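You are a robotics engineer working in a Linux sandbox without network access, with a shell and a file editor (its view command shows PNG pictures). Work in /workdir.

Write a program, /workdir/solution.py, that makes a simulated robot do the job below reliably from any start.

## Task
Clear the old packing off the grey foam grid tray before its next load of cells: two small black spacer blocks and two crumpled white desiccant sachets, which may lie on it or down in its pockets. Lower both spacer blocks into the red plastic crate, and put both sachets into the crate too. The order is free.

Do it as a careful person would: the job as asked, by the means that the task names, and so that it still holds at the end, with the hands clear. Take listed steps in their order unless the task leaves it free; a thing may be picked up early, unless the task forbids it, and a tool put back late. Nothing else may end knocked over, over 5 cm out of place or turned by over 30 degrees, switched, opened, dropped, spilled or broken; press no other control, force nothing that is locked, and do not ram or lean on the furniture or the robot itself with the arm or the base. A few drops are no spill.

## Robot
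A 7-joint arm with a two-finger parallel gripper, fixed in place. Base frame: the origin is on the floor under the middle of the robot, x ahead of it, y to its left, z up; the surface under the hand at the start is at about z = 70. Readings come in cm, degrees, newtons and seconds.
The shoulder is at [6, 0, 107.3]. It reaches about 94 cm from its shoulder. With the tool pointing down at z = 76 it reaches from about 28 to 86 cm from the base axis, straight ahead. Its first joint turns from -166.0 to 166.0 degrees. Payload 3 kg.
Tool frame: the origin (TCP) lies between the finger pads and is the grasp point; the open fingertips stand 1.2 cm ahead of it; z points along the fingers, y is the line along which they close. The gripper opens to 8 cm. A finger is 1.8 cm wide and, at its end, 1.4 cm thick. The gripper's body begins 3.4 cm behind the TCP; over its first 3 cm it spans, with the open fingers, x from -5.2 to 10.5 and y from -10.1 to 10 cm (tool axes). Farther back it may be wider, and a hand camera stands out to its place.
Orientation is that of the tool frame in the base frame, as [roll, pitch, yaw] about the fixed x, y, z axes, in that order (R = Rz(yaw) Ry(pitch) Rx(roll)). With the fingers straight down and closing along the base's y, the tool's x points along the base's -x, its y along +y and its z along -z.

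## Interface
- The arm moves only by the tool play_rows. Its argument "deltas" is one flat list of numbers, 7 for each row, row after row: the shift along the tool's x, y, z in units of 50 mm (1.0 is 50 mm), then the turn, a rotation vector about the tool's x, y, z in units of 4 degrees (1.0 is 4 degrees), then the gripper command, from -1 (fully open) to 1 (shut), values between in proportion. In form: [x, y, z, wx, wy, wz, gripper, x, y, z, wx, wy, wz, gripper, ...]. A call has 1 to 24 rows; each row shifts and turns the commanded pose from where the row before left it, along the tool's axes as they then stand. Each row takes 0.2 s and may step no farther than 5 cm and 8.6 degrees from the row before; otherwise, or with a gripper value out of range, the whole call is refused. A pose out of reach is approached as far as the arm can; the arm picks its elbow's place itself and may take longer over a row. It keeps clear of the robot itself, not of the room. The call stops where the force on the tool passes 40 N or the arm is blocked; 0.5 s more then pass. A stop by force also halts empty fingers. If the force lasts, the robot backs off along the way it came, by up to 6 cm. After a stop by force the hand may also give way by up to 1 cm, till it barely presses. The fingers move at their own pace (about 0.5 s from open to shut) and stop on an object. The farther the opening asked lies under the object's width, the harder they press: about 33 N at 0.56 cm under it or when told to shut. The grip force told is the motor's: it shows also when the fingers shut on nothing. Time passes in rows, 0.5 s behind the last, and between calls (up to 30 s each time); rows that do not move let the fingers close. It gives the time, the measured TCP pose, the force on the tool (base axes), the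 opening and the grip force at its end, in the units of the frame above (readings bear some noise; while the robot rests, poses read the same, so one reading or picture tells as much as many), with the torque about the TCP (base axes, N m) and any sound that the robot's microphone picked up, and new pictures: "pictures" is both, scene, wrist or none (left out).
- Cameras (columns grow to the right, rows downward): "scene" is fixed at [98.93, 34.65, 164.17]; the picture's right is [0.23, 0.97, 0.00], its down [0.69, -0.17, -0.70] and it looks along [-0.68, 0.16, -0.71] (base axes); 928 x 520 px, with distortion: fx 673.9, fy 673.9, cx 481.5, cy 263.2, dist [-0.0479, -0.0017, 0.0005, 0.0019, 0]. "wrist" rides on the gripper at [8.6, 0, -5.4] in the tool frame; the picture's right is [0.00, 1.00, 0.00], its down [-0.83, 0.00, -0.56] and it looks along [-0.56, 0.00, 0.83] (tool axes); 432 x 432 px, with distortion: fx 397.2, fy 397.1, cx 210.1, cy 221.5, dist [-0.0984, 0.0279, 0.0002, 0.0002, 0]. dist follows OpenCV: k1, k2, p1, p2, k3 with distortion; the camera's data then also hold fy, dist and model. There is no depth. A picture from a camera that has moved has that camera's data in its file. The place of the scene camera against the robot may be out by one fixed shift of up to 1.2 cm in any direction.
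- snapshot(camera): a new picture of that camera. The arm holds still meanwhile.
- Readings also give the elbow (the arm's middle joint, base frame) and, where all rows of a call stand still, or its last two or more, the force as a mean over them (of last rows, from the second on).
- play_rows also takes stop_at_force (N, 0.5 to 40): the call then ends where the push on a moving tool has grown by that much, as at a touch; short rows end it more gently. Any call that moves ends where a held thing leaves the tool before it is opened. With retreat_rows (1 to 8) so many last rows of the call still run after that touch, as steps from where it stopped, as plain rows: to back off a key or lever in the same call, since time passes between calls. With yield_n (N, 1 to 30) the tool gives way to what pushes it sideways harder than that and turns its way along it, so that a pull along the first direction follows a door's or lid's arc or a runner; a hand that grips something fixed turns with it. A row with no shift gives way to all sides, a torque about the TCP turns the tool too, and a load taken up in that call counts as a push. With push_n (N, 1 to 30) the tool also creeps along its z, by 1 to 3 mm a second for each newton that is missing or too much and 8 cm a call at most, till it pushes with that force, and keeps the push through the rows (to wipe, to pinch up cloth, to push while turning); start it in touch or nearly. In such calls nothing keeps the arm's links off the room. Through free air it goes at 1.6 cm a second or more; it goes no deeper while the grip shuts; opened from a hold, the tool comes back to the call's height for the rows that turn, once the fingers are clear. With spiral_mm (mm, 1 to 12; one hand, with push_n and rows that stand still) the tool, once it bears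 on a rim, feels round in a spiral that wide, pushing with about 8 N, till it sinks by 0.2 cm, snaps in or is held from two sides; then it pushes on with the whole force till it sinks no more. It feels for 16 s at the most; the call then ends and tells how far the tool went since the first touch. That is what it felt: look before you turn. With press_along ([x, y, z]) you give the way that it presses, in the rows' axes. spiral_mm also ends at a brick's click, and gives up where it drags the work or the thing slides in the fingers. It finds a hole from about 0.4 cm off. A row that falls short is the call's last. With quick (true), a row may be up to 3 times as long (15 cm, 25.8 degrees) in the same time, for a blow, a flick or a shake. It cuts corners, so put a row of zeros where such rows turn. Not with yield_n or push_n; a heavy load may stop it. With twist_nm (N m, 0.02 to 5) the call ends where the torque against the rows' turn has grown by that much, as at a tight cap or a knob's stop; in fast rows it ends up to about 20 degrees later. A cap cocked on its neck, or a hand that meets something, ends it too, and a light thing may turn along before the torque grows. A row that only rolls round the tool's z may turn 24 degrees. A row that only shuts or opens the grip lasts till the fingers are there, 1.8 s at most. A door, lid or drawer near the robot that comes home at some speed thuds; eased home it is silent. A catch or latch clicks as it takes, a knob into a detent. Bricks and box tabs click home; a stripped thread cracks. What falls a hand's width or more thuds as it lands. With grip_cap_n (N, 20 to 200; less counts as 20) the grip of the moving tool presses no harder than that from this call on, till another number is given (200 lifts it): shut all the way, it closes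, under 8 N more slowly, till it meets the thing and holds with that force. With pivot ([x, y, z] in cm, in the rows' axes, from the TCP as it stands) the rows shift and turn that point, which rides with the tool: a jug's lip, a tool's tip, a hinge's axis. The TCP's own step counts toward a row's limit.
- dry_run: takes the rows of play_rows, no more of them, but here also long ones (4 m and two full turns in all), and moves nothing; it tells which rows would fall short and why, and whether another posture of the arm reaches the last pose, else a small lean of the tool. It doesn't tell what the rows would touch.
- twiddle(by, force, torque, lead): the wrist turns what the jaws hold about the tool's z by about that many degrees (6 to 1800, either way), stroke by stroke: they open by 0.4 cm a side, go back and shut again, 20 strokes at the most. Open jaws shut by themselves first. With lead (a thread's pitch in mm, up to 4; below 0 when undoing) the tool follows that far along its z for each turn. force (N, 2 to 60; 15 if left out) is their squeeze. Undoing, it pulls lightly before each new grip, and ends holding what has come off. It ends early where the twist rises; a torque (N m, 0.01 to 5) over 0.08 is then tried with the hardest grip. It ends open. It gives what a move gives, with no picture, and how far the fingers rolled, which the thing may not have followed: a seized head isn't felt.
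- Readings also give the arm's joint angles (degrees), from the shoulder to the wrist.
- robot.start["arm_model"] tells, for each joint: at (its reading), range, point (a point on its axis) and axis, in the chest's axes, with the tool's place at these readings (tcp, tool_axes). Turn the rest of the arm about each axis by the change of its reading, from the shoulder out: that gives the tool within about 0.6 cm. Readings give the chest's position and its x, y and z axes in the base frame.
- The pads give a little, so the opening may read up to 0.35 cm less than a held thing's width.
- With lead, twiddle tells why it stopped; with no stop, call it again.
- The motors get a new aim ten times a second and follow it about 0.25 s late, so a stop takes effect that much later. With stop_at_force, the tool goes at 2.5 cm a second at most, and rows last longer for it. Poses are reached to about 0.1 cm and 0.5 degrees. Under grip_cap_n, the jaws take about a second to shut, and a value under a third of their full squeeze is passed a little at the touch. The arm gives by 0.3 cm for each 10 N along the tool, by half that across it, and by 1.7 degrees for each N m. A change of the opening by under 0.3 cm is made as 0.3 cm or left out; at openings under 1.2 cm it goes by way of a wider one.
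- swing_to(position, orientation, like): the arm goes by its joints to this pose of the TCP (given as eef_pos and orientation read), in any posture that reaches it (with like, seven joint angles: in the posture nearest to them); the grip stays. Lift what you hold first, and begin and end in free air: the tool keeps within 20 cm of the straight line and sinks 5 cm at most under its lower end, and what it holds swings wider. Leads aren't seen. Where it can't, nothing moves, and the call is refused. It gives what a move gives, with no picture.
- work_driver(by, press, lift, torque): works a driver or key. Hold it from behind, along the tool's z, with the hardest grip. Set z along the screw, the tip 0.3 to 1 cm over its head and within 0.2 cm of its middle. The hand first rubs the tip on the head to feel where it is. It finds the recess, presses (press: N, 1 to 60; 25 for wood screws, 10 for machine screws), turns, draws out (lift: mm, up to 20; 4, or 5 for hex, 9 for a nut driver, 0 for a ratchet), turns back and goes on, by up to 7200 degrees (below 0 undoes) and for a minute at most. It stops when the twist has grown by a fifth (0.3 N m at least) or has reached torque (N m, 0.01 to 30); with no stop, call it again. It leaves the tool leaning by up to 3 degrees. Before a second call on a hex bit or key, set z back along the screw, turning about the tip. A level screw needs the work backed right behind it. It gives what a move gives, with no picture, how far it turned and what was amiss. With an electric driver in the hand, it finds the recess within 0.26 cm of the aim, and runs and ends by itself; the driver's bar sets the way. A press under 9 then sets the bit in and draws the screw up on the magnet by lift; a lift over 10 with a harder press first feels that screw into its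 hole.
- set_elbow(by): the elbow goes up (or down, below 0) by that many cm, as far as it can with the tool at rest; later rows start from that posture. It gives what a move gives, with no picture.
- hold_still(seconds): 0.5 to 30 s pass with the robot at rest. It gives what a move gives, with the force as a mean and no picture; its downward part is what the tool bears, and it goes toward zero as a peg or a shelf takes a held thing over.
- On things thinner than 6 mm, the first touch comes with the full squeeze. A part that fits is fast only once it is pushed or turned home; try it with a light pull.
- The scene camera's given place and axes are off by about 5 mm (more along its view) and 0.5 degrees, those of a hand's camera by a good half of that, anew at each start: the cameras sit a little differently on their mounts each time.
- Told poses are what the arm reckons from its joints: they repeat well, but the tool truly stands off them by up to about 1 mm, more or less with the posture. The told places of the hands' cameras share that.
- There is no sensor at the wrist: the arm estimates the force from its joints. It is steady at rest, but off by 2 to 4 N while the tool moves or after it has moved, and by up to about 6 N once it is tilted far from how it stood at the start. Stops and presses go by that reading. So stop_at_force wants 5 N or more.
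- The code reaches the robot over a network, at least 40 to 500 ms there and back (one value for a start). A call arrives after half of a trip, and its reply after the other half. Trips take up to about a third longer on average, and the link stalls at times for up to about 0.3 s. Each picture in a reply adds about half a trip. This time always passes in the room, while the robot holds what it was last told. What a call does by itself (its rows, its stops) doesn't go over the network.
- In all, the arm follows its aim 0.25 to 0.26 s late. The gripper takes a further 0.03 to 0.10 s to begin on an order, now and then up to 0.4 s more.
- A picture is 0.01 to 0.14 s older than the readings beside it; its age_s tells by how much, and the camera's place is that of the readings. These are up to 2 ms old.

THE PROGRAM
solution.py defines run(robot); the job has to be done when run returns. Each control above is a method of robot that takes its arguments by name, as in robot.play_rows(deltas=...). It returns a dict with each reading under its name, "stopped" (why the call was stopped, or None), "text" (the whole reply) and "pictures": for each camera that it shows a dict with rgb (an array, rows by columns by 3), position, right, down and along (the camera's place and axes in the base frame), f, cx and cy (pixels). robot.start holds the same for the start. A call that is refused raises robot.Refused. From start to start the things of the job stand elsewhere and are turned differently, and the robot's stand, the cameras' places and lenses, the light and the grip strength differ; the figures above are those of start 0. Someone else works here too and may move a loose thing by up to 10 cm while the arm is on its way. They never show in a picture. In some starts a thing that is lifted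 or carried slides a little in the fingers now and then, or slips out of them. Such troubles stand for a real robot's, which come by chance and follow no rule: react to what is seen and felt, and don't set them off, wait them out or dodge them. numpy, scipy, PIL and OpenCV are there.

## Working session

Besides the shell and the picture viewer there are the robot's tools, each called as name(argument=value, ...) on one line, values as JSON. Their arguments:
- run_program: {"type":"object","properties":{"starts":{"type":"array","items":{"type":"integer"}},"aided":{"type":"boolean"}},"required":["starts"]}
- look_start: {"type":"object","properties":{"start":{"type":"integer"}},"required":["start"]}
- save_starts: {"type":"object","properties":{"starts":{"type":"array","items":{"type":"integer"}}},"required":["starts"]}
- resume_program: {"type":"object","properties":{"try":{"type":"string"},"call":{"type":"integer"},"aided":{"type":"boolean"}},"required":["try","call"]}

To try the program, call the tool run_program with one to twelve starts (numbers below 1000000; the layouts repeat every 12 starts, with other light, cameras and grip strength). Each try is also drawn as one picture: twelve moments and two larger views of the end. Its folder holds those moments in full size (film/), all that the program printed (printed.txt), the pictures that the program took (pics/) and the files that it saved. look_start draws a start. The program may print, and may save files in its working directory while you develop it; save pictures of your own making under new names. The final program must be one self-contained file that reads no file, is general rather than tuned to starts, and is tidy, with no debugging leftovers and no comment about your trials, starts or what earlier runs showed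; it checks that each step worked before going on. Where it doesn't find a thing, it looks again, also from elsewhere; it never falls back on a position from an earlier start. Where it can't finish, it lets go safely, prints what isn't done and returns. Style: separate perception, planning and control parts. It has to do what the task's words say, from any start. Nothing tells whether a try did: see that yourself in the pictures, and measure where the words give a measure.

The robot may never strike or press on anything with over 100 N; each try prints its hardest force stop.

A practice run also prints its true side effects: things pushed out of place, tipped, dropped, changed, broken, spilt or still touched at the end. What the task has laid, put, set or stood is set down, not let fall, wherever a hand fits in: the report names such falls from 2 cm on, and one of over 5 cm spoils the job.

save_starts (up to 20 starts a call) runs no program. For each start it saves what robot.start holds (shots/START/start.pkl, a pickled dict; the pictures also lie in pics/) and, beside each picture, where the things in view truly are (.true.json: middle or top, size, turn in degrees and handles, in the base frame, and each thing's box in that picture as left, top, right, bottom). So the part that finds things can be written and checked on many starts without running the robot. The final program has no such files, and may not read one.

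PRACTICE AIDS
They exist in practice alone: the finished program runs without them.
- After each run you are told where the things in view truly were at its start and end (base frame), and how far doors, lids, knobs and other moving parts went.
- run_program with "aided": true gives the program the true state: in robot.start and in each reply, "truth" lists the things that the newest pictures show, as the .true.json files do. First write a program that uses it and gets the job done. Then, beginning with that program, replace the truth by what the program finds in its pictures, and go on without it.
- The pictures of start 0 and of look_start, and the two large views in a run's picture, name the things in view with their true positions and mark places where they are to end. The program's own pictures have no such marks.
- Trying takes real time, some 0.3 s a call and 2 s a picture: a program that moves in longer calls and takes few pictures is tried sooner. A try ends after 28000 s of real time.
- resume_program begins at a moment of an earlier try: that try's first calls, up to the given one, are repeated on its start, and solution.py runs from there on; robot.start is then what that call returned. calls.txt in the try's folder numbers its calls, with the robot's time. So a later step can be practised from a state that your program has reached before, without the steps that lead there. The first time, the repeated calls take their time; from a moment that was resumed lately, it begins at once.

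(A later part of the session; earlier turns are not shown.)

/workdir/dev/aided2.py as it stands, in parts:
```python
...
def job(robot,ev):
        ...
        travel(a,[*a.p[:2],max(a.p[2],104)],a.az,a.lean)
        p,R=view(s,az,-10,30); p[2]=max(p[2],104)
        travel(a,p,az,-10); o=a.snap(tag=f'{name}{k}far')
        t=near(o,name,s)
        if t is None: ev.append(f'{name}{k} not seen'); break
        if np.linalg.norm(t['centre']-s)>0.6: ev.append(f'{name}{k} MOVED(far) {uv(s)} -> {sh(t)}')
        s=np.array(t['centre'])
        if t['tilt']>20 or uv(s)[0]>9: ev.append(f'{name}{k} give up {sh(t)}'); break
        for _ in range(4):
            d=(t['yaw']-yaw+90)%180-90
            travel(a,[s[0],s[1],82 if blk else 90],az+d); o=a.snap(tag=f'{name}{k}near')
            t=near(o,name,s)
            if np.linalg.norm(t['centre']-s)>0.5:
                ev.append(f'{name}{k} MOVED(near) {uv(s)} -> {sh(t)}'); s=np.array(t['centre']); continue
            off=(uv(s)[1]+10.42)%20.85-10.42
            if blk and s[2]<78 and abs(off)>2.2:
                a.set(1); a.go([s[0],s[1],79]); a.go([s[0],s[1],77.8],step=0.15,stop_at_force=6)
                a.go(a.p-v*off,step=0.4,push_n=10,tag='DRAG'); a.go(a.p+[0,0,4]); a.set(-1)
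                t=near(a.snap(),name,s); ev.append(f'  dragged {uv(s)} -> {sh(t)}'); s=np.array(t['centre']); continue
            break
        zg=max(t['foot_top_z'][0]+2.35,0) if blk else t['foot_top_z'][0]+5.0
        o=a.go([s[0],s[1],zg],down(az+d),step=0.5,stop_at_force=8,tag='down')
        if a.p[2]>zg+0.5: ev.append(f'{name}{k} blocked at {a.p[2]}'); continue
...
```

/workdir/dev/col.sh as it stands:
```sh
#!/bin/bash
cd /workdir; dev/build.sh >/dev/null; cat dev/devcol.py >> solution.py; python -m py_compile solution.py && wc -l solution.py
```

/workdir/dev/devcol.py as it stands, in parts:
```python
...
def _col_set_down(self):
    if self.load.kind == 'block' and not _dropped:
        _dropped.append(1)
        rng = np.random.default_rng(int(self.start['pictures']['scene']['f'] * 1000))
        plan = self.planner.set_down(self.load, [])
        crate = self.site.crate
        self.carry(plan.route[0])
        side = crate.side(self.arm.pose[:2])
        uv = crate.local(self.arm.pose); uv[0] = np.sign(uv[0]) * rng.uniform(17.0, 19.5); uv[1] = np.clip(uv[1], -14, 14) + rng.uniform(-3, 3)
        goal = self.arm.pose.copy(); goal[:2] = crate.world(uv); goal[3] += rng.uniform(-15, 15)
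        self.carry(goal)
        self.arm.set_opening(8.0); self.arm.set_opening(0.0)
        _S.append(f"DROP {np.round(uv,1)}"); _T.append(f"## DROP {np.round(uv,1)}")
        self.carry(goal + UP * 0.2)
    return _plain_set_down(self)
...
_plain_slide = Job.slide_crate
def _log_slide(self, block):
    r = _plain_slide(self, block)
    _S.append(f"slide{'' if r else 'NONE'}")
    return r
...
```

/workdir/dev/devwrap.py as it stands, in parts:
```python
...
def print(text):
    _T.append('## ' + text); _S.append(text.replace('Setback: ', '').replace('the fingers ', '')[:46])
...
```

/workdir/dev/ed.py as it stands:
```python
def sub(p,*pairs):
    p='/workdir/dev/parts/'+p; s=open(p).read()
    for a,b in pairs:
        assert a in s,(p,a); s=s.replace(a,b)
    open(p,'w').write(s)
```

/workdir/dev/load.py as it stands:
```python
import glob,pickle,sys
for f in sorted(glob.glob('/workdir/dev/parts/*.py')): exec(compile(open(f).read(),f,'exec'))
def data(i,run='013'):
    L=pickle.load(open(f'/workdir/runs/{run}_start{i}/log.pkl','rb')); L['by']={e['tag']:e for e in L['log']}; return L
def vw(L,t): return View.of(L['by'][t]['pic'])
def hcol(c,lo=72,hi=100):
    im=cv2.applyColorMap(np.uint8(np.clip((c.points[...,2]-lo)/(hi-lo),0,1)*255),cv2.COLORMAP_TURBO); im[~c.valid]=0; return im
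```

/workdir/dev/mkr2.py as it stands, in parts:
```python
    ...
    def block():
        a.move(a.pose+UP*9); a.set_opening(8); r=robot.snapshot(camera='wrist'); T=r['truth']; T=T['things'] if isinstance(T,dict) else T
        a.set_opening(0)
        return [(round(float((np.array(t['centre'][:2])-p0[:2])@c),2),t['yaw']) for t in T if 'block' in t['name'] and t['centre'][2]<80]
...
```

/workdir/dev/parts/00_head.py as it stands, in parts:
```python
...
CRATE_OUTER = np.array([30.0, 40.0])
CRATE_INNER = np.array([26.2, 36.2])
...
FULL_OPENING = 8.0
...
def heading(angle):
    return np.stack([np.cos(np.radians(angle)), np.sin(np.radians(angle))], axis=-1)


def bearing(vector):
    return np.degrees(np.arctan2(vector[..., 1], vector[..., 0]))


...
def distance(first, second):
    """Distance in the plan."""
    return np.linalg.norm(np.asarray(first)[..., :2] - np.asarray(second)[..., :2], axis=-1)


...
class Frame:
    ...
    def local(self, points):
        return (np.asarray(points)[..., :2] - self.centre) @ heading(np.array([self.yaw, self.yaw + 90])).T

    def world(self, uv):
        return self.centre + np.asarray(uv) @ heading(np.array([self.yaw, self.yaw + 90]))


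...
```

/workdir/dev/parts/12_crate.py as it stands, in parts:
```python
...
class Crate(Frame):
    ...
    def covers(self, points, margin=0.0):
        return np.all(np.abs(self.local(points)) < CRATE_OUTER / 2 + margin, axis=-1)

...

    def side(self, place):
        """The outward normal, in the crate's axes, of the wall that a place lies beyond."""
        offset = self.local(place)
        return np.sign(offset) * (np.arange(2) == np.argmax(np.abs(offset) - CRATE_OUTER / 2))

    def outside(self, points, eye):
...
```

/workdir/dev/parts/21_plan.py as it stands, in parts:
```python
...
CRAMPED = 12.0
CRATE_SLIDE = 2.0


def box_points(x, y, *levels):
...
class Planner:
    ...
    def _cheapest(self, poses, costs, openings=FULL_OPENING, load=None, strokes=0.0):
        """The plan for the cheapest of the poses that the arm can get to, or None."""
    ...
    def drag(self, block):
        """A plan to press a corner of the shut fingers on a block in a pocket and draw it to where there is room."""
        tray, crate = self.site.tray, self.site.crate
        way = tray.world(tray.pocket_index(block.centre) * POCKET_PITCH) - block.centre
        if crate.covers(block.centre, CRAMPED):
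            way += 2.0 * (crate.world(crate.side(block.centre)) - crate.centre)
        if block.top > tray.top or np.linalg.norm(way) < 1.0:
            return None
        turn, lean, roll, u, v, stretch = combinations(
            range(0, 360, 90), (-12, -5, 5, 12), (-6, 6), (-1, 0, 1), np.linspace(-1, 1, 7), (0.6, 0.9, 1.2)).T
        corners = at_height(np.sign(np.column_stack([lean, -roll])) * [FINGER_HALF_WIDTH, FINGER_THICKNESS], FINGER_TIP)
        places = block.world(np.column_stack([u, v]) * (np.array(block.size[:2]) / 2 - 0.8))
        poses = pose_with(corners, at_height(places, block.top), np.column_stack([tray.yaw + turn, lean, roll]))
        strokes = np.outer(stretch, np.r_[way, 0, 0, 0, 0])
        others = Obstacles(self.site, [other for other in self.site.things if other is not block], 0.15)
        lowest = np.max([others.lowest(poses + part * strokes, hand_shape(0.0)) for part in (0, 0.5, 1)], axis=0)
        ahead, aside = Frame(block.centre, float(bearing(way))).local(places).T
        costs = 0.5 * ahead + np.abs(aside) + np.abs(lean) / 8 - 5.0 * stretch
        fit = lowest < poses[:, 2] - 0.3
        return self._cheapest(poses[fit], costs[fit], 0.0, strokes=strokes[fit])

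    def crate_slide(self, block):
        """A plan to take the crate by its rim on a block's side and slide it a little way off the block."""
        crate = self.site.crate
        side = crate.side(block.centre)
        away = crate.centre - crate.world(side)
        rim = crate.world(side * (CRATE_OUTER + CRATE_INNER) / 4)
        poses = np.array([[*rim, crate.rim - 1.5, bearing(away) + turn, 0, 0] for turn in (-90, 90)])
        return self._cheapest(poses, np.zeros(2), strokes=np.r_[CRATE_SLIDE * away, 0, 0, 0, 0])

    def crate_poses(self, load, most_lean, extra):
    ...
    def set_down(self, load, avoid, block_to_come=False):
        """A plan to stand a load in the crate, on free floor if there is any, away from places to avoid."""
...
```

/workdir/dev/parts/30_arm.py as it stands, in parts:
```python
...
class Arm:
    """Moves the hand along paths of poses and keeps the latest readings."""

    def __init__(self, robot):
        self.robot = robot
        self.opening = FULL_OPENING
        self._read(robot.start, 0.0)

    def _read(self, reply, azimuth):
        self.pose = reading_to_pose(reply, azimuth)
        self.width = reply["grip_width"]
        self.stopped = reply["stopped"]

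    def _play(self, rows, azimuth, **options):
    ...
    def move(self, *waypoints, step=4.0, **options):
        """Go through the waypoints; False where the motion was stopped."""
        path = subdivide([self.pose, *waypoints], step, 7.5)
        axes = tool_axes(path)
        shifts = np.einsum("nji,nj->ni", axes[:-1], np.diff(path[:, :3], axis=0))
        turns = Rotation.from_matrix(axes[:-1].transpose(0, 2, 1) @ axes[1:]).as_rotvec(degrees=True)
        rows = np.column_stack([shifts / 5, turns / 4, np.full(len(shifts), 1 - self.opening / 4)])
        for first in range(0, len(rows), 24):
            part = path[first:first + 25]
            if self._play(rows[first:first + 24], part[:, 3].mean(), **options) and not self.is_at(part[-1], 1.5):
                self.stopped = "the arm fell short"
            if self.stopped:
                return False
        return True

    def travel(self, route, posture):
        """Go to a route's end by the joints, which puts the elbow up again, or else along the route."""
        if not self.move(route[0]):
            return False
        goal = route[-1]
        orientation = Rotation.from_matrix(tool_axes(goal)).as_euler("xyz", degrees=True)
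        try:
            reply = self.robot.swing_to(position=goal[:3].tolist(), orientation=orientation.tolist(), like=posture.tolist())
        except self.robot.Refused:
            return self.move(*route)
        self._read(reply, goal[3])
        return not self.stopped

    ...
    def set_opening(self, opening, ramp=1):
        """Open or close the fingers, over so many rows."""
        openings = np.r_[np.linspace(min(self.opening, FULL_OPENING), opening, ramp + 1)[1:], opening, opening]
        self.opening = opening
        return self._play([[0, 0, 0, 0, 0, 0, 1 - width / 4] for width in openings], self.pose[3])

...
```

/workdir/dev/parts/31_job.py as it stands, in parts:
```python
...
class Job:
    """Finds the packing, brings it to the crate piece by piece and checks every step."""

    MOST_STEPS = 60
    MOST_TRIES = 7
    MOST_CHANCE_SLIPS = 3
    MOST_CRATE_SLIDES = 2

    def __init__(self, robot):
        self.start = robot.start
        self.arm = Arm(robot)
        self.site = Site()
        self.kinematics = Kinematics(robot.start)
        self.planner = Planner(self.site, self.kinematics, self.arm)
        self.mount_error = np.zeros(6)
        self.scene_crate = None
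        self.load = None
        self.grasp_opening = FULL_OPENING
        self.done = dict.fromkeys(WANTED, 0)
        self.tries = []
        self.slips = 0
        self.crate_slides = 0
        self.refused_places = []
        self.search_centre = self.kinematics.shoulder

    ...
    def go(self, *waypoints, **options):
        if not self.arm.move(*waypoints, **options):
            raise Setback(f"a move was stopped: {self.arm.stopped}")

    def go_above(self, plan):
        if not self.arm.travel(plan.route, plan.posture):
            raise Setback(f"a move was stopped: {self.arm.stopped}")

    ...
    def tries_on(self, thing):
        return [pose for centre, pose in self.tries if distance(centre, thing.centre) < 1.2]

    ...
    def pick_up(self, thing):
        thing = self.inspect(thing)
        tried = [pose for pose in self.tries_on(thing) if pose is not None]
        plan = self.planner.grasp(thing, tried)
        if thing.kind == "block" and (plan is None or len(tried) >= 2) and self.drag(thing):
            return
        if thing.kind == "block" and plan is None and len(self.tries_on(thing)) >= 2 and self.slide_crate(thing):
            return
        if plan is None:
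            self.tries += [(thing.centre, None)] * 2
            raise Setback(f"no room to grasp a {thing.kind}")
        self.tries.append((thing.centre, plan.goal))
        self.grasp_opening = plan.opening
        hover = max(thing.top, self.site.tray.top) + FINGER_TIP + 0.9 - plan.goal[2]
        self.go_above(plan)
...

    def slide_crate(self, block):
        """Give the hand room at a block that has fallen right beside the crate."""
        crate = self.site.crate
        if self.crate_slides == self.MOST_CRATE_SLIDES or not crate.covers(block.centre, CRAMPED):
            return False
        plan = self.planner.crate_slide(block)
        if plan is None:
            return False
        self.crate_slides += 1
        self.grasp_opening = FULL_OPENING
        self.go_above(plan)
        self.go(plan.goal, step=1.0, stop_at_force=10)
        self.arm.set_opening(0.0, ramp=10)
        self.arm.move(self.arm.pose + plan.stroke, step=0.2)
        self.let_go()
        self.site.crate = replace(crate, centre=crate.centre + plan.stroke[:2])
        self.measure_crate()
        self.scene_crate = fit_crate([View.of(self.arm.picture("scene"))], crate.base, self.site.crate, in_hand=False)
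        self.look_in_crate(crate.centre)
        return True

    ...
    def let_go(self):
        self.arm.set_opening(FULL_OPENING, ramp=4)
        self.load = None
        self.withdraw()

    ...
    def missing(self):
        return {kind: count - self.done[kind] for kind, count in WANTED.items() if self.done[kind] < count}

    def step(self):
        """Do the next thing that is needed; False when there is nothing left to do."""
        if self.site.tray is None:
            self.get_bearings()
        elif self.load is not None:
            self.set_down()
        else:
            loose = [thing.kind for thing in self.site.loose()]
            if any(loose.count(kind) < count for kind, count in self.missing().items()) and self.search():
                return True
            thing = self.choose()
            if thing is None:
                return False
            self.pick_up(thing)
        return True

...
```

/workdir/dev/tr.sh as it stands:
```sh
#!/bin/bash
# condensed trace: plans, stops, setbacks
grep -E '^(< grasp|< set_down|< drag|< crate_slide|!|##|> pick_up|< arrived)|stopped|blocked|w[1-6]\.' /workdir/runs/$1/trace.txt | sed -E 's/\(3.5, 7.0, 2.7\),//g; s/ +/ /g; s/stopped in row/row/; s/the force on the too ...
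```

```bash
cd /workdir; grep -n -B7 -A2 'fell short' runs/039_start11/trace.txt | head -50 | cut -c1-170; echo; dev/tr.sh 039_start0 | tail -22; dev/tr.sh 039_start9 | tail -18
```

```text
231-   192 t396.6 n4  [50.95, -12.73, 92.06] [165. -29.] w7.99 F[1.3, -1.3, -3.1] 
232-   194 t400.3 n2  [49.84, -16.61, 92.07] [165. -30.] w7.99 F[1.8, -1.5, -1.5] 
233-< take_in = None [Block([ 52.9 -15.3],6,(3.5, 7.0, 2.7),74.3,0.73),Block([66.1 -7.1],0,(3.5, 7.0, 2.7),81.2,0.75),Sachet([66.9 10.7],-142,top 87.7),Sachet([79.3  5.8]
234-< grasp = None 
235-> drag(Block([ 52.9 -15.3],6,(3.5, 7.0, 2.7),74.3,0.73))
236-< drag = Plan([ 52.8 -15.9  78.5  -0.   12.    6. ],0.0,z 105.0[-1.9  3.9]) 
237-   196 t405.7 n4  [49.87, -16.58, 92.38] [165. -30.] w7.99 F[1.9, 0.2, -2.9] 
238:! drag: a move was stopped: the arm fell short
239:! pick_up: a move was stopped: the arm fell short
240:## Setback: a move was stopped: the arm fell short
241-> pick_up(Block([ 52.9 -15.3],6,(3.5, 7.0, 2.7),74.3,0.73))
242-   197 t407.0 n4  [49.83, -16.61, 92.77] [165. -31.] w7.99 F[-0.2, -0.4, -2.0] 
243:! pick_up: a move was stopped: the arm fell short
244:## Setback: a move was stopped: the arm fell short
245-> pick_up(Block([ 52.9 -15.3],6,(3.5, 7.0, 2.7),74.3,0.73))
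246-   198 t408.1 n3  [49.83, -16.59, 92.96] [165. -31.] w7.99 F[0.1, -0.3, -4.1] 
247:! pick_up: a move was stopped: the arm fell short
248:## Setback: a move was stopped: the arm fell short
249-> pick_up(Block([ 52.9 -15.3],6,(3.5, 7.0, 2.7),74.3,0.73))
250-   199 t411.2 n3  [49.77, -16.53, 104.71] [165. -31.] w7.99 F[0.9, -0.2, -3.4] 
--
252-   201 t418.4 n4  [51.01, -12.72, 91.97] [165. -29.] w7.99 F[0.5, -0.9, -2.3] 
253-   203 t420.8 n2  [49.91, -16.65, 91.96] [165. -30.] w7.99 F[1.4, -0.1, -2.7] 
254-< take_in = None [Block([ 52.9 -15.3],5,(3.5, 7.0, 2.7),74.3,0.73),Block([66.1 -7.1],0,(3.5, 7.0, 2.7),81.2,0.75),Sachet([66.9 10.7],-142,top 87.7),Sachet([79.3  5.8]
255-< grasp = None 
256-> drag(Block([ 52.9 -15.3],5,(3.5, 7.0, 2.7),74.3,0.73))
257-< drag = Plan([ 52.8 -15.9  78.5  -0.   12.    6. ],0.0,z 105.0[-1.9  3.9]) 
258-   205 t426.4 n4  [49.91, -16.57, 92.29] [165. -30.] w7.99 F[1.8, -0.2, -5.3] 
259:! drag: a move was stopped: the arm fell short
260:! pick_up: a move was stopped: the arm fell short
261:## Setback: a move was stopped: the arm fell short
262-> pick_up(Block([ 52.9 -15.3],5,(3.5, 7.0, 2.7),74.3,0.73))
263-   206 t427.7 n4  [49.91, -16.54, 92.61] [165. -30.] w7.99 F[0.9, -1.0, -3.4] 
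264:! pick_up: a move was stopped: the arm fell short
265:## Setback: a move was stopped: the arm fell short
266-> pick_up(Block([ 52.9 -15.3],5,(3.5, 7.0, 2.7),74.3,0.73))
267-   207 t428.7 n4  [49.93, -16.56, 92.78] [165. -31.] w7.99 F[0.9, 0.6, -4.2] 
268:! pick_up: a move was stopped: the arm fell short
269:## Setback: a move was stopped: the arm fell short
270-> pick_up(Block([ 52.9 -15.3],5,(3.5, 7.0, 2.7),74.3,0.73))
271-   208 t432.2 n3  [49.86, -16.55, 104.65] [165. -31.] w7.99 F[1.8, 0.1, -4.8] 
--
273-   210 t441.4 n4  [50.92, -12.55, 92.02] [165. -29.] w7.99 F[0.5, -0.9, -2.3] 
274-   212 t445.1 n2  [49.82, -16.45, 92.09] [165. -30.] w7.99 F[2.3, 0.0, -4.1] 
275-< take_in = None [Block([ 52.9 -15.3],5,(3.5, 7.0, 2.7),74.3,0.71),Block([66.1 -7.1],0,(3.5, 7.0, 2.7),81.2,0.75),Sachet([66.9 10.7],-142,top 87.7),Sachet([79.3  5.8]
276-< grasp = None 
277-> drag(Block([ 52.9 -15.3],5,(3.5, 7.0, 2.7),74.3,0.71))
278-< drag = Plan([ 52.8 -15.9  78.5  -0.   12.    6. ],0.0,z 105.0[-1.9  3.9]) 
279-   214 t450.8 n4  [49.81, -16.46, 92.55] [165. -31.] w7.99 F[2.1, -0.5, -1.8] 
280:! drag: a move was stopped: the arm fell short

< grasp = Plan([25.1 69.6 77. 39. 0. 0. ],8.0,z 104.7) 
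 229 t412.7 n4 [25.14, 69.55, 76.99] [39. 0.] w6.96 
< set_down = Plan([ 49.7 67.2 86.9 224.5 -6. 0. ],8.0,z 103.0) 
 230 t414.1 n7 [25.19, 69.54, 89.27] [39. 0.] w0.0 row 4: LEFT
< arrived_in_crate = False 
! set_down: a block slipped out of the fingers
## Setback: a block slipped out of the fingers
> pick_up(Block([26.2 70.6],38,74.5,0.63))
< grasp = Plan([25.4 70.1 77. 46. 0. 0. ],8.0,z 104.7) 
< set_down = Plan([ 48.9 68. 86.7 224.5 -6. 0. ],8.0,z 102.8) 
 267 t480.5 n7 [25.4, 70.03, 92.91] [46. -0.] w0.0 row 5: LEFT
< arrived_in_crate = False 
! set_down: a block slipped out of the fingers
## Setback: a block slipped out of the fingers
> pick_up(Block([25.4 70. ],47,74.5,0.70))
< grasp = Plan([25.3 69.9 77. 47.5 0. 0. ],8.0,z 104.7) 
 303 t545.2 n4 [25.31, 69.91, 77.03] [48. -0.] w6.96 
< set_down = Plan([ 49.7 67.2 86.8 224.5 -6. 0. ],8.0,z 102.9) 
 308 t561.7 n14 {16} [49.69, 67.24, 88.28] [-135. -6.] w6.94 
 309 t564.4 n24 {6} [49.68, 67.28, 86.89] [-135. -6.] w6.94 row 10: TOUCH
< arrived_in_crate = False 
## Done: both spacer blocks and both sachets are in the crate.
 171 t328.5 n12 [37.84, 32.57, 82.08] [-40. -0.] w4.48 
< set_down = Plan([ 43.2 70.2 83.6 225.1 -3. 0. ],8.0,z 102.4) 
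< set_down = Plan([ 59.7 67.3 91.7 225.1 -24. 0. ],8.0,z 108.8) 
 179 t355.6 n3 {6} [59.74, 67.23, 87.89] [-135. -25.] w4.48 row 3: the arm was blocked; the commanded pose is now the m
< arrived_in_crate = True 
> pick_up(Block([34. 62.2],39,74.4,0.84))
< grasp = None 
< drag = None 
< drag = False 
< crate_slide = Plan([ 42.6 59.9 95.6 135.1 0. 0. ],8.0,z 104.6[1.4 1.4]) 
 196 t390.9 n12 [42.56, 59.91, 95.55] [135. -0.] w1.03 
> pick_up(Block([33.9 62.2],39,74.4,0.83))
< grasp = Plan([33. 61.4 76.9 39.2 0. 0. ],8.0,z 104.6) 
 224 t443.6 n4 [32.98, 61.39, 76.85] [39. -0.] w6.96 
< set_down = Plan([ 53.7 61.7 86.5 224.7 0. 0. ],8.0,z 102.6) 
 230 t464.1 n24 {6} [53.75, 61.73, 86.46] [-135. -0.] w6.96 row 10: TOUCH
< arrived_in_crate = True 
## Done: both spacer blocks and both sachets are in the crate.
```

View /workdir/runs/039_start0/film.png

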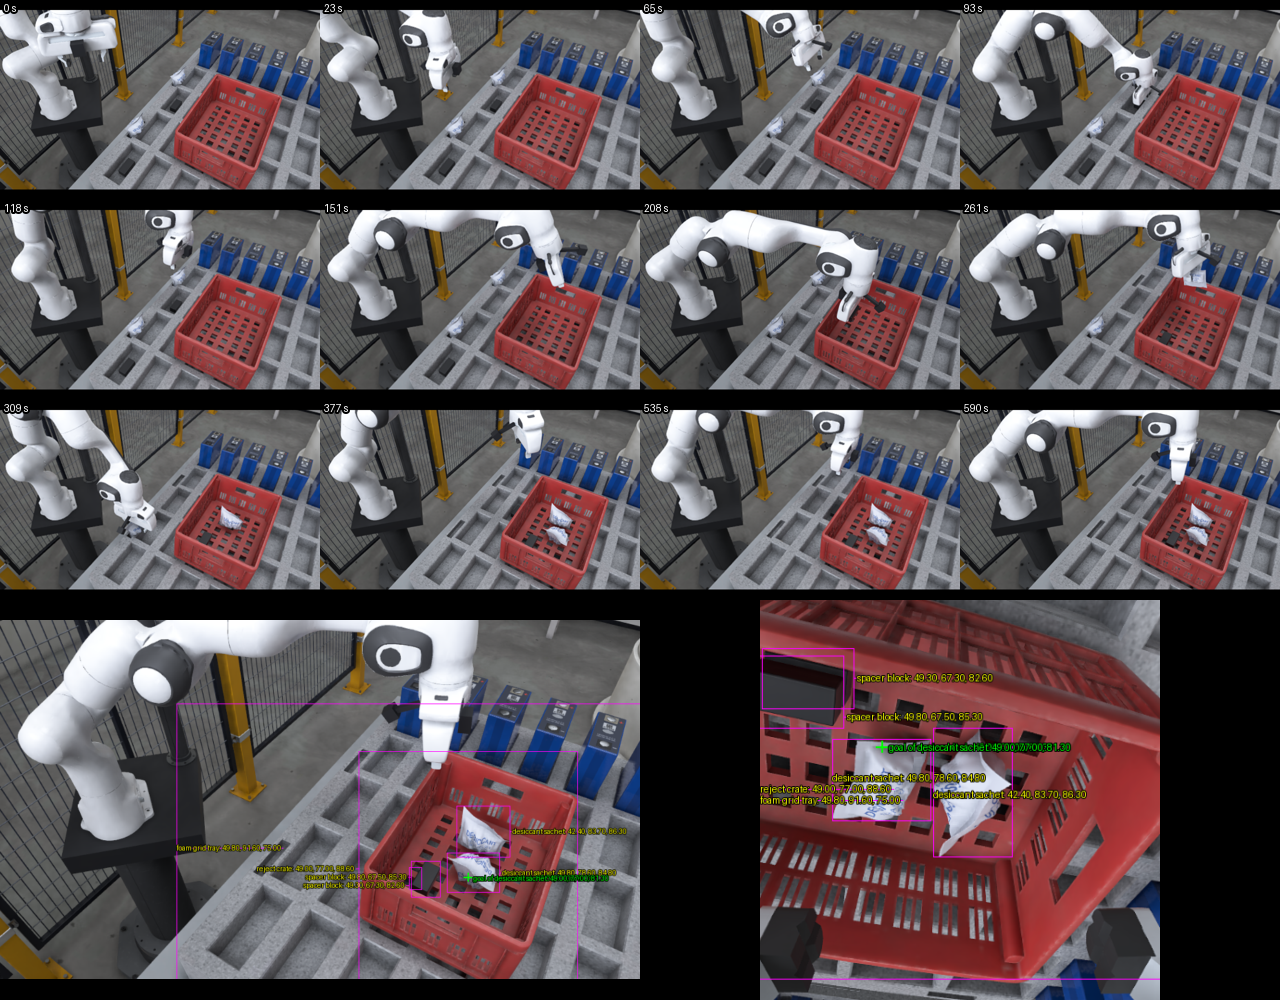

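```bash
cd /workdir; cat dev/rl.py | head -40; python - <<'EOF'
import pickle
L=pickle.load(open('/workdir/runs/039_start11/log.pkl','rb'))['log']
for i in (194,196,197,198,199):
    n,k,o=L[i-1]; print(i,n,o['joint angles'],o['elbow'],o['stopped']); 
print(L[195][2]['text'][:700])
import numpy as np
print(np.array(pickle.load(open('/workdir/runs/039_start11/log.pkl','rb'))['start']['arm_model']['range']).tolist())
EOF
```

```text
exec(open('/workdir/dev/load.py').read())
np.set_printoptions(precision=1,suppress=True,linewidth=200)
import re
class Log:
    def __init__(s,run):
        s.dir=f'/workdir/runs/{run}'; d=pickle.load(open(s.dir+'/log.pkl','rb')); s.start,s.log=d['start'],d['log']
        m=re.search(r'calibrate_camera = None \[(.*?)\] top ([\d.]+)',open(s.dir+'/trace.txt').read())
        s.err=np.array(m.group(1).split(),float) if m else np.zeros(6); s.top=float(m.group(2)) if m else 80
    def pic(s,n):
        name,p=next(iter(s.log[n-1][2]['pictures'].items())); p=dict(p); p['rgb']=cv2.imdecode(p['rgb'],1) if 'rgb' in p else cv2.imread(sorted(glob.glob(s.dir+'/pics/*.png'))[2+sum(e[0]=='snapshot' for e in s.log[:n-1])])[...,::-1].copy(); return p
    def view(s,n): return View.of(s.pic(n)).remounted(s.err)
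    def truth(s,n):
        T=s.log[n-1][2].get('truth'); return T['things'] if isinstance(T,dict) else T
def sheet(ims,n=4,f=1.0):
    ims=list(ims)
    while len(ims)%n: ims.append(np.zeros_like(ims[0]))
    cv2.imwrite('/workdir/dev/sheet.png',cv2.resize(np.vstack([np.hstack(ims[i:i+n]) for i in range(0,len(ims),n)]),None,fx=f,fy=f,interpolation=cv2.INTER_AREA))
class End(Exception): pass
class Replay:
    class Refused(Exception): pass
    def __init__(s,run,until=10**9):
        s.L=Log(run); s.start=s.L.start; s.n=0; s.until=until
    def __getattr__(s,name):
        def call(**k):
            if s.n>=min(len(s.L.log),s.until) or s.L.log[s.n][0]!=name: raise End(f'{s.n} {name}')
            s.n+=1; o=dict(s.L.log[s.n-1][2])
            if name=='snapshot': o['pictures']={k['camera']:s.L.pic(s.n)}
            return o
        return call
194 play_rows [-73.3, 3.2, 38.5, 152.2, -68.9, -8.2, -129.5] [13.29, -6.41, 138.49] None
196 play_rows [-77.2, 2.6, 42.6, 152.8, -67.1, -8.5, -130.9] [13.1, -6.08, 138.6] None
197 play_rows [-83.3, 2.4, 48.1, 151.9, -72.5, -8.6, -125.9] [12.91, -6.1, 138.59] None
198 play_rows [-84.2, 2.0, 49.0, 152.1, -72.2, -8.9, -126.1] [12.92, -5.79, 138.71] None
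199 play_rows [-134.6, 54.3, 112.5, 150.4, -76.0, 44.7, -135.8] [-5.31, -22.31, 128.29] None
t: 405.7
eef_pos: [49.87, -16.58, 92.38]
orientation: [179.7, -30.1, -15.2]
contact_force: [1.9, 0.2, -2.9]
moment: [0.44, 0.36, 0.08]
grip_width: 7.99
gripper_force: 0.0
joint angles: [-77.2, 2.6, 42.6, 152.8, -67.1, -8.5, -130.9]
elbow: [13.1, -6.08, 138.6]
out of reach, approached as far as the arm can: row 1 (row 1: the arm can't take that pose from this posture; short by 2.8 cm and 0.0 degrees)
joints allow a turn about the tool's z of: [360.0, -90.0]
chest position: [-0.01, -0.02, 107.29]
chest axes: [[1.0, 0.0, 0.0], [0.0, 1.0, 0.0], [0.0, 0.0, 1.0]]
[[-164.0, 164.0], [-99.0, 99.0], [-164.0, 164.0], [6.0, 174.0], [-164.0, 164.0], [-33.0, 179.0], [-209.0, 119.0]]
```

```bash
cd /workdir; grep -A12 -E '^> pick_up\(Sachet' runs/039_start0/trace.txt >/dev/null; awk '/^> pick_up\(Sachet/{p=1} /^> pick_up\(Block/{p=0} p' runs/039_start0/trace.txt | grep -E 'set_down|stop_at|take_in|grasp' | sed -E 's/\(3.5, 7.0, 2.7\),//g; s/stopped in row/row/; s/the force on the tool changed.*/TOUCH/; s/\{.stop_at_force.: /{/' | cut -c1-200; echo; awk '/^> pick_up\(Sachet/{p=1} /^> pick_up\(Block/{p=0} p' runs/039_start9/trace.txt | grep -E 'set_down|stop_at|take_in|grasp' | sed -E 's/\(3.5, 7.0, 2.7\),//g; s/stopped in row/row/; s/the force on the tool changed.*/TOUCH/; s/\{.stop_at_force.: /{/' | cut -c1-200
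```

```text
< take_in = None [Sachet([ 4.7 66.3],124,top 87.6),Block([47.8 65.3],45,81.4,0.62),Block([25.9 70.2],39,74.5,0.74),Sachet([34.4 36.2],-147,top 84.7)] clutter 0
< grasp = Plan([  4.5  66.2  82.9 124.4   0.    0. ],8.0,z 104.7) 
   143 t247.5 n16 {9} [4.51, 66.11, 83.57] [124.   0.] w7.96 F[-1.5, -0.7, -1.6] 
   144 t248.9 n4 {9} [4.52, 66.24, 83.0] [124.  -0.] w7.96 F[-0.5, -1.1, 0.4] 
> set_down()
< set_down = Plan([ 47.6  65.4  86.4 224.7   0.    0. ],8.0,z 102.5) 
< set_down = Plan([ 40.8  77.8  88.4 224.7 -24.    0. ],8.0,z 109.2) 
   150 t268.7 n15 {16} [40.68, 77.91, 91.86] [-135.  -24.] w4.15 F[1.2, -0.2, -0.2] 
   151 t272.3 n21 {6} [40.79, 77.76, 88.03] [-135.  -24.] w4.16 F[0.8, -1.8, -0.9] row 15: TOUCH
< take_in = None [Block([47.7 65.4],44,81.4,0.78),Sachet([42.8 79.3],45,top 90.8),Block([25.9 70.2],39,74.5,0.74),Sachet([34.4 36.2],-147,top 84.7)] clutter 0
< take_in = None [Sachet([32.7 37.9],136,top 86.4),Block([25.9 70.2],40,74.5,0.71),Block([47.7 65.4],44,81.4,0.78),Sachet([42.8 79.3],45,top 90.8)] clutter 0
< grasp = Plan([ 32.8  38.   81.9 136.5   0.    0. ],8.0,z 104.7) 
   175 t309.5 n15 {9} [32.71, 38.03, 82.63] [137.  -0.] w8.0 F[0.1, -1.5, 0.3] 
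   176 t311.1 n4 {9} [32.73, 37.95, 82.01] [137.   0.] w8.0 F[0.5, -0.8, 2.2] 
> set_down()
< set_down = Plan([ 47.6  65.4  86.4 224.7   0.    0. ],8.0,z 102.5) 
< set_down = Plan([ 44.6  76.8  94.1 224.7 -24.    0. ],8.0,z 107.9) 
   182 t327.6 n8 {16} [44.6, 76.79, 97.43] [-135.  -24.] w4.32 F[-1.1, -2.2, 0.3] 
   183 t333.1 n24 {6} [44.61, 76.76, 90.36] [-135.  -24.] w4.32 F[0.8, -1.0, 0.2] 
   184 t334.6 n11 {6} [44.64, 76.79, 90.01] [-135.  -24.] w4.32 F[1.0, -0.4, -1.7] row 5: TOUCH
< take_in = None [Block([47.7 65.5],45,81.4,0.77),Sachet([45.  78.7],149,top 90.6),Block([25.9 70.2],40,74.5,0.71)] clutter 0

< take_in = None [Sachet([ 9.8 60.7],124,top 87.0),Block([52.8 60.4],48,81.3,0.66),Block([34.  62.2],39,74.4,0.84),Sachet([37.9 32.6],142,top 84.9)] clutter 0
< grasp = Plan([  9.8  60.6  82.5 124.4   0.    0. ],8.0,z 104.6) 
   143 t263.1 n15 {9} [9.81, 60.7, 83.34] [124.  -0.] w7.96 F[1.0, 1.5, 0.7] 
   144 t264.8 n5 {9} [9.8, 60.58, 82.57] [124.   0.] w7.96 F[0.7, 0.4, 2.8] 
> set_down()
< set_down = Plan([ 44.5  68.3  83.6 225.1   0.    0. ],8.0,z 102.4) 
< set_down = Plan([ 58.2  65.9  87.6 225.1 -18.    0. ],8.0,z 108.4) 
   150 t285.6 n15 {16} [58.11, 65.76, 91.09] [-135.  -18.] w4.25 F[1.4, -1.0, 2.5] 
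   151 t289.4 n19 {6} [58.21, 65.82, 87.51] [-135.  -18.] w4.25 F[-0.9, -2.2, 5.7] row 16: TOUCH
< take_in = None [Block([52.6 60.3],46,81.3,0.71),Sachet([53.6 67.9],62,top 87.7),Block([34.  62.2],39,74.4,0.84),Sachet([37.9 32.6],142,top 84.9)] clutter 0
< take_in = None [Sachet([37.7 32.5],139,top 85.8),Block([52.6 60.3],46,81.3,0.71),Sachet([53.6 67.9],62,top 87.7),Block([34.  62.2],39,74.4,0.84)] clutter 0
< grasp = Plan([ 37.8  32.6  82.  -40.8   0.    0. ],8.0,z 104.6) 
   169 t323.1 n14 {9} [37.89, 32.59, 82.78] [-41.   0.] w7.97 F[0.8, 0.3, 0.4] 
   170 t324.6 n4 {9} [37.86, 32.62, 82.12] [-40.  -0.] w7.97 F[1.3, -0.8, 1.3] 
> set_down()
< set_down = Plan([ 43.2  70.2  83.6 225.1  -3.    0. ],8.0,z 102.4) 
< set_down = Plan([ 59.7  67.3  91.7 225.1 -24.    0. ],8.0,z 108.8) 
   177 t348.4 n11 {16} [59.7, 67.28, 95.21] [-135.  -24.] w4.48 F[1.4, -1.0, 1.4] 
   178 t353.9 n24 {6} [59.61, 67.27, 88.27] [-135.  -24.] w4.48 F[2.6, -0.3, 1.5] 
   179 t355.6 n3 {6} [59.74, 67.23, 87.89] [-135.  -25.] w4.48 F[0.9, 0.6, 2.6] row 3: the arm was blocked; the commanded pose is now the m
< take_in = None [Block([52.6 60.4],47,81.3,0.71),Sachet([56.6 69.2],-177,top 89.1),Block([34.  62.2],39,74.4,0.84)] clutter 0
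```

```bash
cd /workdir; python - <<'EOF'
import sys; sys.path.insert(0,'dev')
from ed import sub
sub('21_plan.py',
('''    def crate_slide(self, block):
        """A plan to take the crate by its rim on a block's side and slide it a little way off the block."""
        crate = self.site.crate
        side = crate.side(block.centre)
        away = crate.centre - crate.world(side)
        rim = crate.world(side * (CRATE_OUTER + CRATE_INNER) / 4)
        poses = np.array([[*rim, crate.rim - 1.5, bearing(away) + turn, 0, 0] for turn in (-90, 90)])
        return self._cheapest(poses, np.zeros(2), strokes=np.r_[CRATE_SLIDE * away, 0, 0, 0, 0])
''','''    def crate_slide(self, way):
        """A plan to take the crate by the middle of a rim and slide it square to that rim."""
        crate = self.site.crate
        rims = crate.world(np.outer((-1, 1), crate.local(crate.centre + way) / np.linalg.norm(way))
                           * (CRATE_OUTER + CRATE_INNER) / 4)
        poses = np.array([[*rim, crate.rim - 1.5, bearing(way) + turn, 0, 0] for rim in rims for turn in (-90, 90)])
        return self._cheapest(poses, distance(poses, self.kinematics.shoulder), strokes=np.r_[way, 0, 0, 0, 0])
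'''),
('''            way += 2.0 * (crate.world(crate.side(block.centre)) - crate.centre)''','''            way += 2.0 * crate.facing(block.centre)'''))
sub('12_crate.py',
('''    def side(self, place):
        """The outward normal, in the crate's axes, of the wall that a place lies beyond."""
        offset = self.local(place)
        return np.sign(offset) * (np.arange(2) == np.argmax(np.abs(offset) - CRATE_OUTER / 2))
''','''    def facing(self, place):
        """The outward normal of the wall that a place lies beyond."""
        offset = self.local(place)
        axis = np.argmax(np.abs(offset) - CRATE_OUTER / 2)
        return np.sign(offset[axis]) * heading(self.yaw + 90 * axis)
'''))
sub('31_job.py',
('''    MOST_CRATE_SLIDES = 2
''',''),
('''        self.crate_slides = 0
''','''        self.crate_shift = np.zeros(2)
'''),
('''plan is None and len(self.tries_on(thing)) >= 2 and self.slide_crate(thing):''','''plan is None and self.make_room(thing):'''),
('''    def slide_crate(self, block):
        """Give the hand room at a block that has fallen right beside the crate."""
        crate = self.site.crate
        if self.crate_slides == self.MOST_CRATE_SLIDES or not crate.covers(block.centre, CRAMPED):
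            return False
        plan = self.planner.crate_slide(block)
        if plan is None:
            return False
        self.crate_slides += 1
        self.grasp_opening = FULL_OPENING
        self.go_above(plan)
        self.go(plan.goal, step=1.0, stop_at_force=10)
        self.arm.set_opening(0.0, ramp=10)
        self.arm.move(self.arm.pose + plan.stroke, step=0.2)
        self.let_go()
        self.site.crate = replace(crate, centre=crate.centre + plan.stroke[:2])
''','''    def make_room(self, block):
        """Slide the crate a little way off a block that has fallen right beside it."""
        crate = self.site.crate
        way = -CRATE_SLIDE * crate.facing(block.centre)
        return (crate.covers(block.centre, CRAMPED) and np.linalg.norm(self.crate_shift + way) < MOST_CRATE_SHIFT
                and self.slide_crate(way))

    def slide_crate(self, way):
        crate, plan = self.site.crate, self.planner.crate_slide(way)
        if plan is None:
            return False
        self.grasp_opening = FULL_OPENING
        self.go_above(plan)
        self.go(plan.goal, step=1.0, stop_at_force=10)
        self.arm.set_opening(0.0, ramp=10)
        self.arm.move(self.arm.pose + plan.stroke, step=0.2)
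        way = self.arm.pose[:2] - plan.goal[:2]
        self.crate_shift += way
        self.site.crate = replace(crate, centre=crate.centre + way)
        self.let_go()
'''),
('''            self.set_down()
        else:
''','''            self.set_down()
        elif np.linalg.norm(self.crate_shift) > 1.0 and "block" not in self.missing():
            way, self.crate_shift = -self.crate_shift, np.zeros(2)
            self.slide_crate(way)
            self.crate_shift = np.zeros(2)
        else:
'''))
sub('21_plan.py',('CRATE_SLIDE = 2.0\n','CRATE_SLIDE = 2.0\nMOST_CRATE_SHIFT = 4.5\n'))
sub('30_arm.py',
('''        if not self.move(route[0]):
            return False
        goal = route[-1]
''','''        for _ in range(4):
            if self.move(route[0]) or self.stopped != self.FELL_SHORT:
                break
        if self.stopped:
            return False
        goal = route[-1]
'''),
('''self.stopped = "the arm fell short"''','''self.stopped = self.FELL_SHORT'''),
('''latest readings."""

''','''latest readings."""

    FELL_SHORT = "the arm fell short"

'''))
EOF
grep -n "side(" dev/parts/*.py | grep -v outside | grep -v underside; sed -n '/def make_room/,/# ---- setting/p' dev/parts/31_job.py
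```

```text
    def make_room(self, block):
        """Slide the crate a little way off a block that has fallen right beside it."""
        crate = self.site.crate
        way = -CRATE_SLIDE * crate.facing(block.centre)
        return (crate.covers(block.centre, CRAMPED) and np.linalg.norm(self.crate_shift + way) < MOST_CRATE_SHIFT
                and self.slide_crate(way))

    def slide_crate(self, way):
        crate, plan = self.site.crate, self.planner.crate_slide(way)
        if plan is None:
            return False
        self.grasp_opening = FULL_OPENING
        self.go_above(plan)
        self.go(plan.goal, step=1.0, stop_at_force=10)
        self.arm.set_opening(0.0, ramp=10)
        self.arm.move(self.arm.pose + plan.stroke, step=0.2)
        way = self.arm.pose[:2] - plan.goal[:2]
        self.crate_shift += way
        self.site.crate = replace(crate, centre=crate.centre + way)
        self.let_go()
        self.measure_crate()
        self.scene_crate = fit_crate([View.of(self.arm.picture("scene"))], crate.base, self.site.crate, in_hand=False)
        self.look_in_crate(crate.centre)
        return True

    # ---- setting down
```

```bash
cd /workdir; python - <<'EOF'
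import sys; sys.path.insert(0,'dev')
from ed import sub
sub('21_plan.py',
('''        """A plan to take the crate by the middle of a rim and slide it square to that rim."""
        crate = self.site.crate
        rims = crate.world(np.outer((-1, 1), crate.local(crate.centre + way) / np.linalg.norm(way))
                           * (CRATE_OUTER + CRATE_INNER) / 4)
        poses = np.array([[*rim, crate.rim - 1.5, bearing(way) + turn, 0, 0] for rim in rims for turn in (-90, 90)])
''','''        """A plan to take the crate by the middle of a wall that lies across a way, and to slide it that way."""
        crate = self.site.crate
        normal = crate.facing(crate.centre + 50 * way)
        rims = crate.world(np.outer((-1, 1), crate.local(crate.centre + normal)) * (CRATE_OUTER + CRATE_INNER) / 4)
        poses = np.array([[*rim, crate.rim - 1.5, bearing(normal) + turn, 0, 0] for rim in rims for turn in (-90, 90)])
'''))
sub('31_job.py',
('''        return (crate.covers(block.centre, CRAMPED) and np.linalg.norm(self.crate_shift + way) < MOST_CRATE_SHIFT
                and self.slide_crate(way))
''','''        shift = self.crate_shift + way
        if not (crate.covers(block.centre, CRAMPED) and np.linalg.norm(shift) < MOST_CRATE_SHIFT and self.slide_crate(way)):
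            return False
        self.crate_shift = shift
        return True

    def put_crate_back(self):
        way, self.crate_shift = -self.crate_shift, np.zeros(2)
        self.slide_crate(way)
'''),
('''        way = self.arm.pose[:2] - plan.goal[:2]
        self.crate_shift += way
        self.site.crate = replace(crate, centre=crate.centre + way)
''','''        self.site.crate = replace(crate, centre=crate.centre + (self.arm.pose - plan.goal)[:2])
'''),
('''            way, self.crate_shift = -self.crate_shift, np.zeros(2)
            self.slide_crate(way)
            self.crate_shift = np.zeros(2)
''','''            self.put_crate_back()
'''))
EOF
python - <<'EOF'
s=open('/workdir/dev/devcol.py').read()
s=s.replace('def _log_slide(self, block):\n    r = _plain_slide(self, block)','def _log_slide(self, way):\n    r = _plain_slide(self, way)').replace('f"slide{','f"slide{np.round(way,1)}{').replace('rng.uniform(17.0, 19.5)','rng.uniform(16.8, 18.5)').replace('rng.uniform(-15, 15)','rng.uniform(-25, 25)').replace("side = crate.side(self.arm.pose[:2])\n        ","")
open('/workdir/dev/devcol.py','w').write(s)
EOF
dev/col.sh
```

```text
1659 solution.py
```

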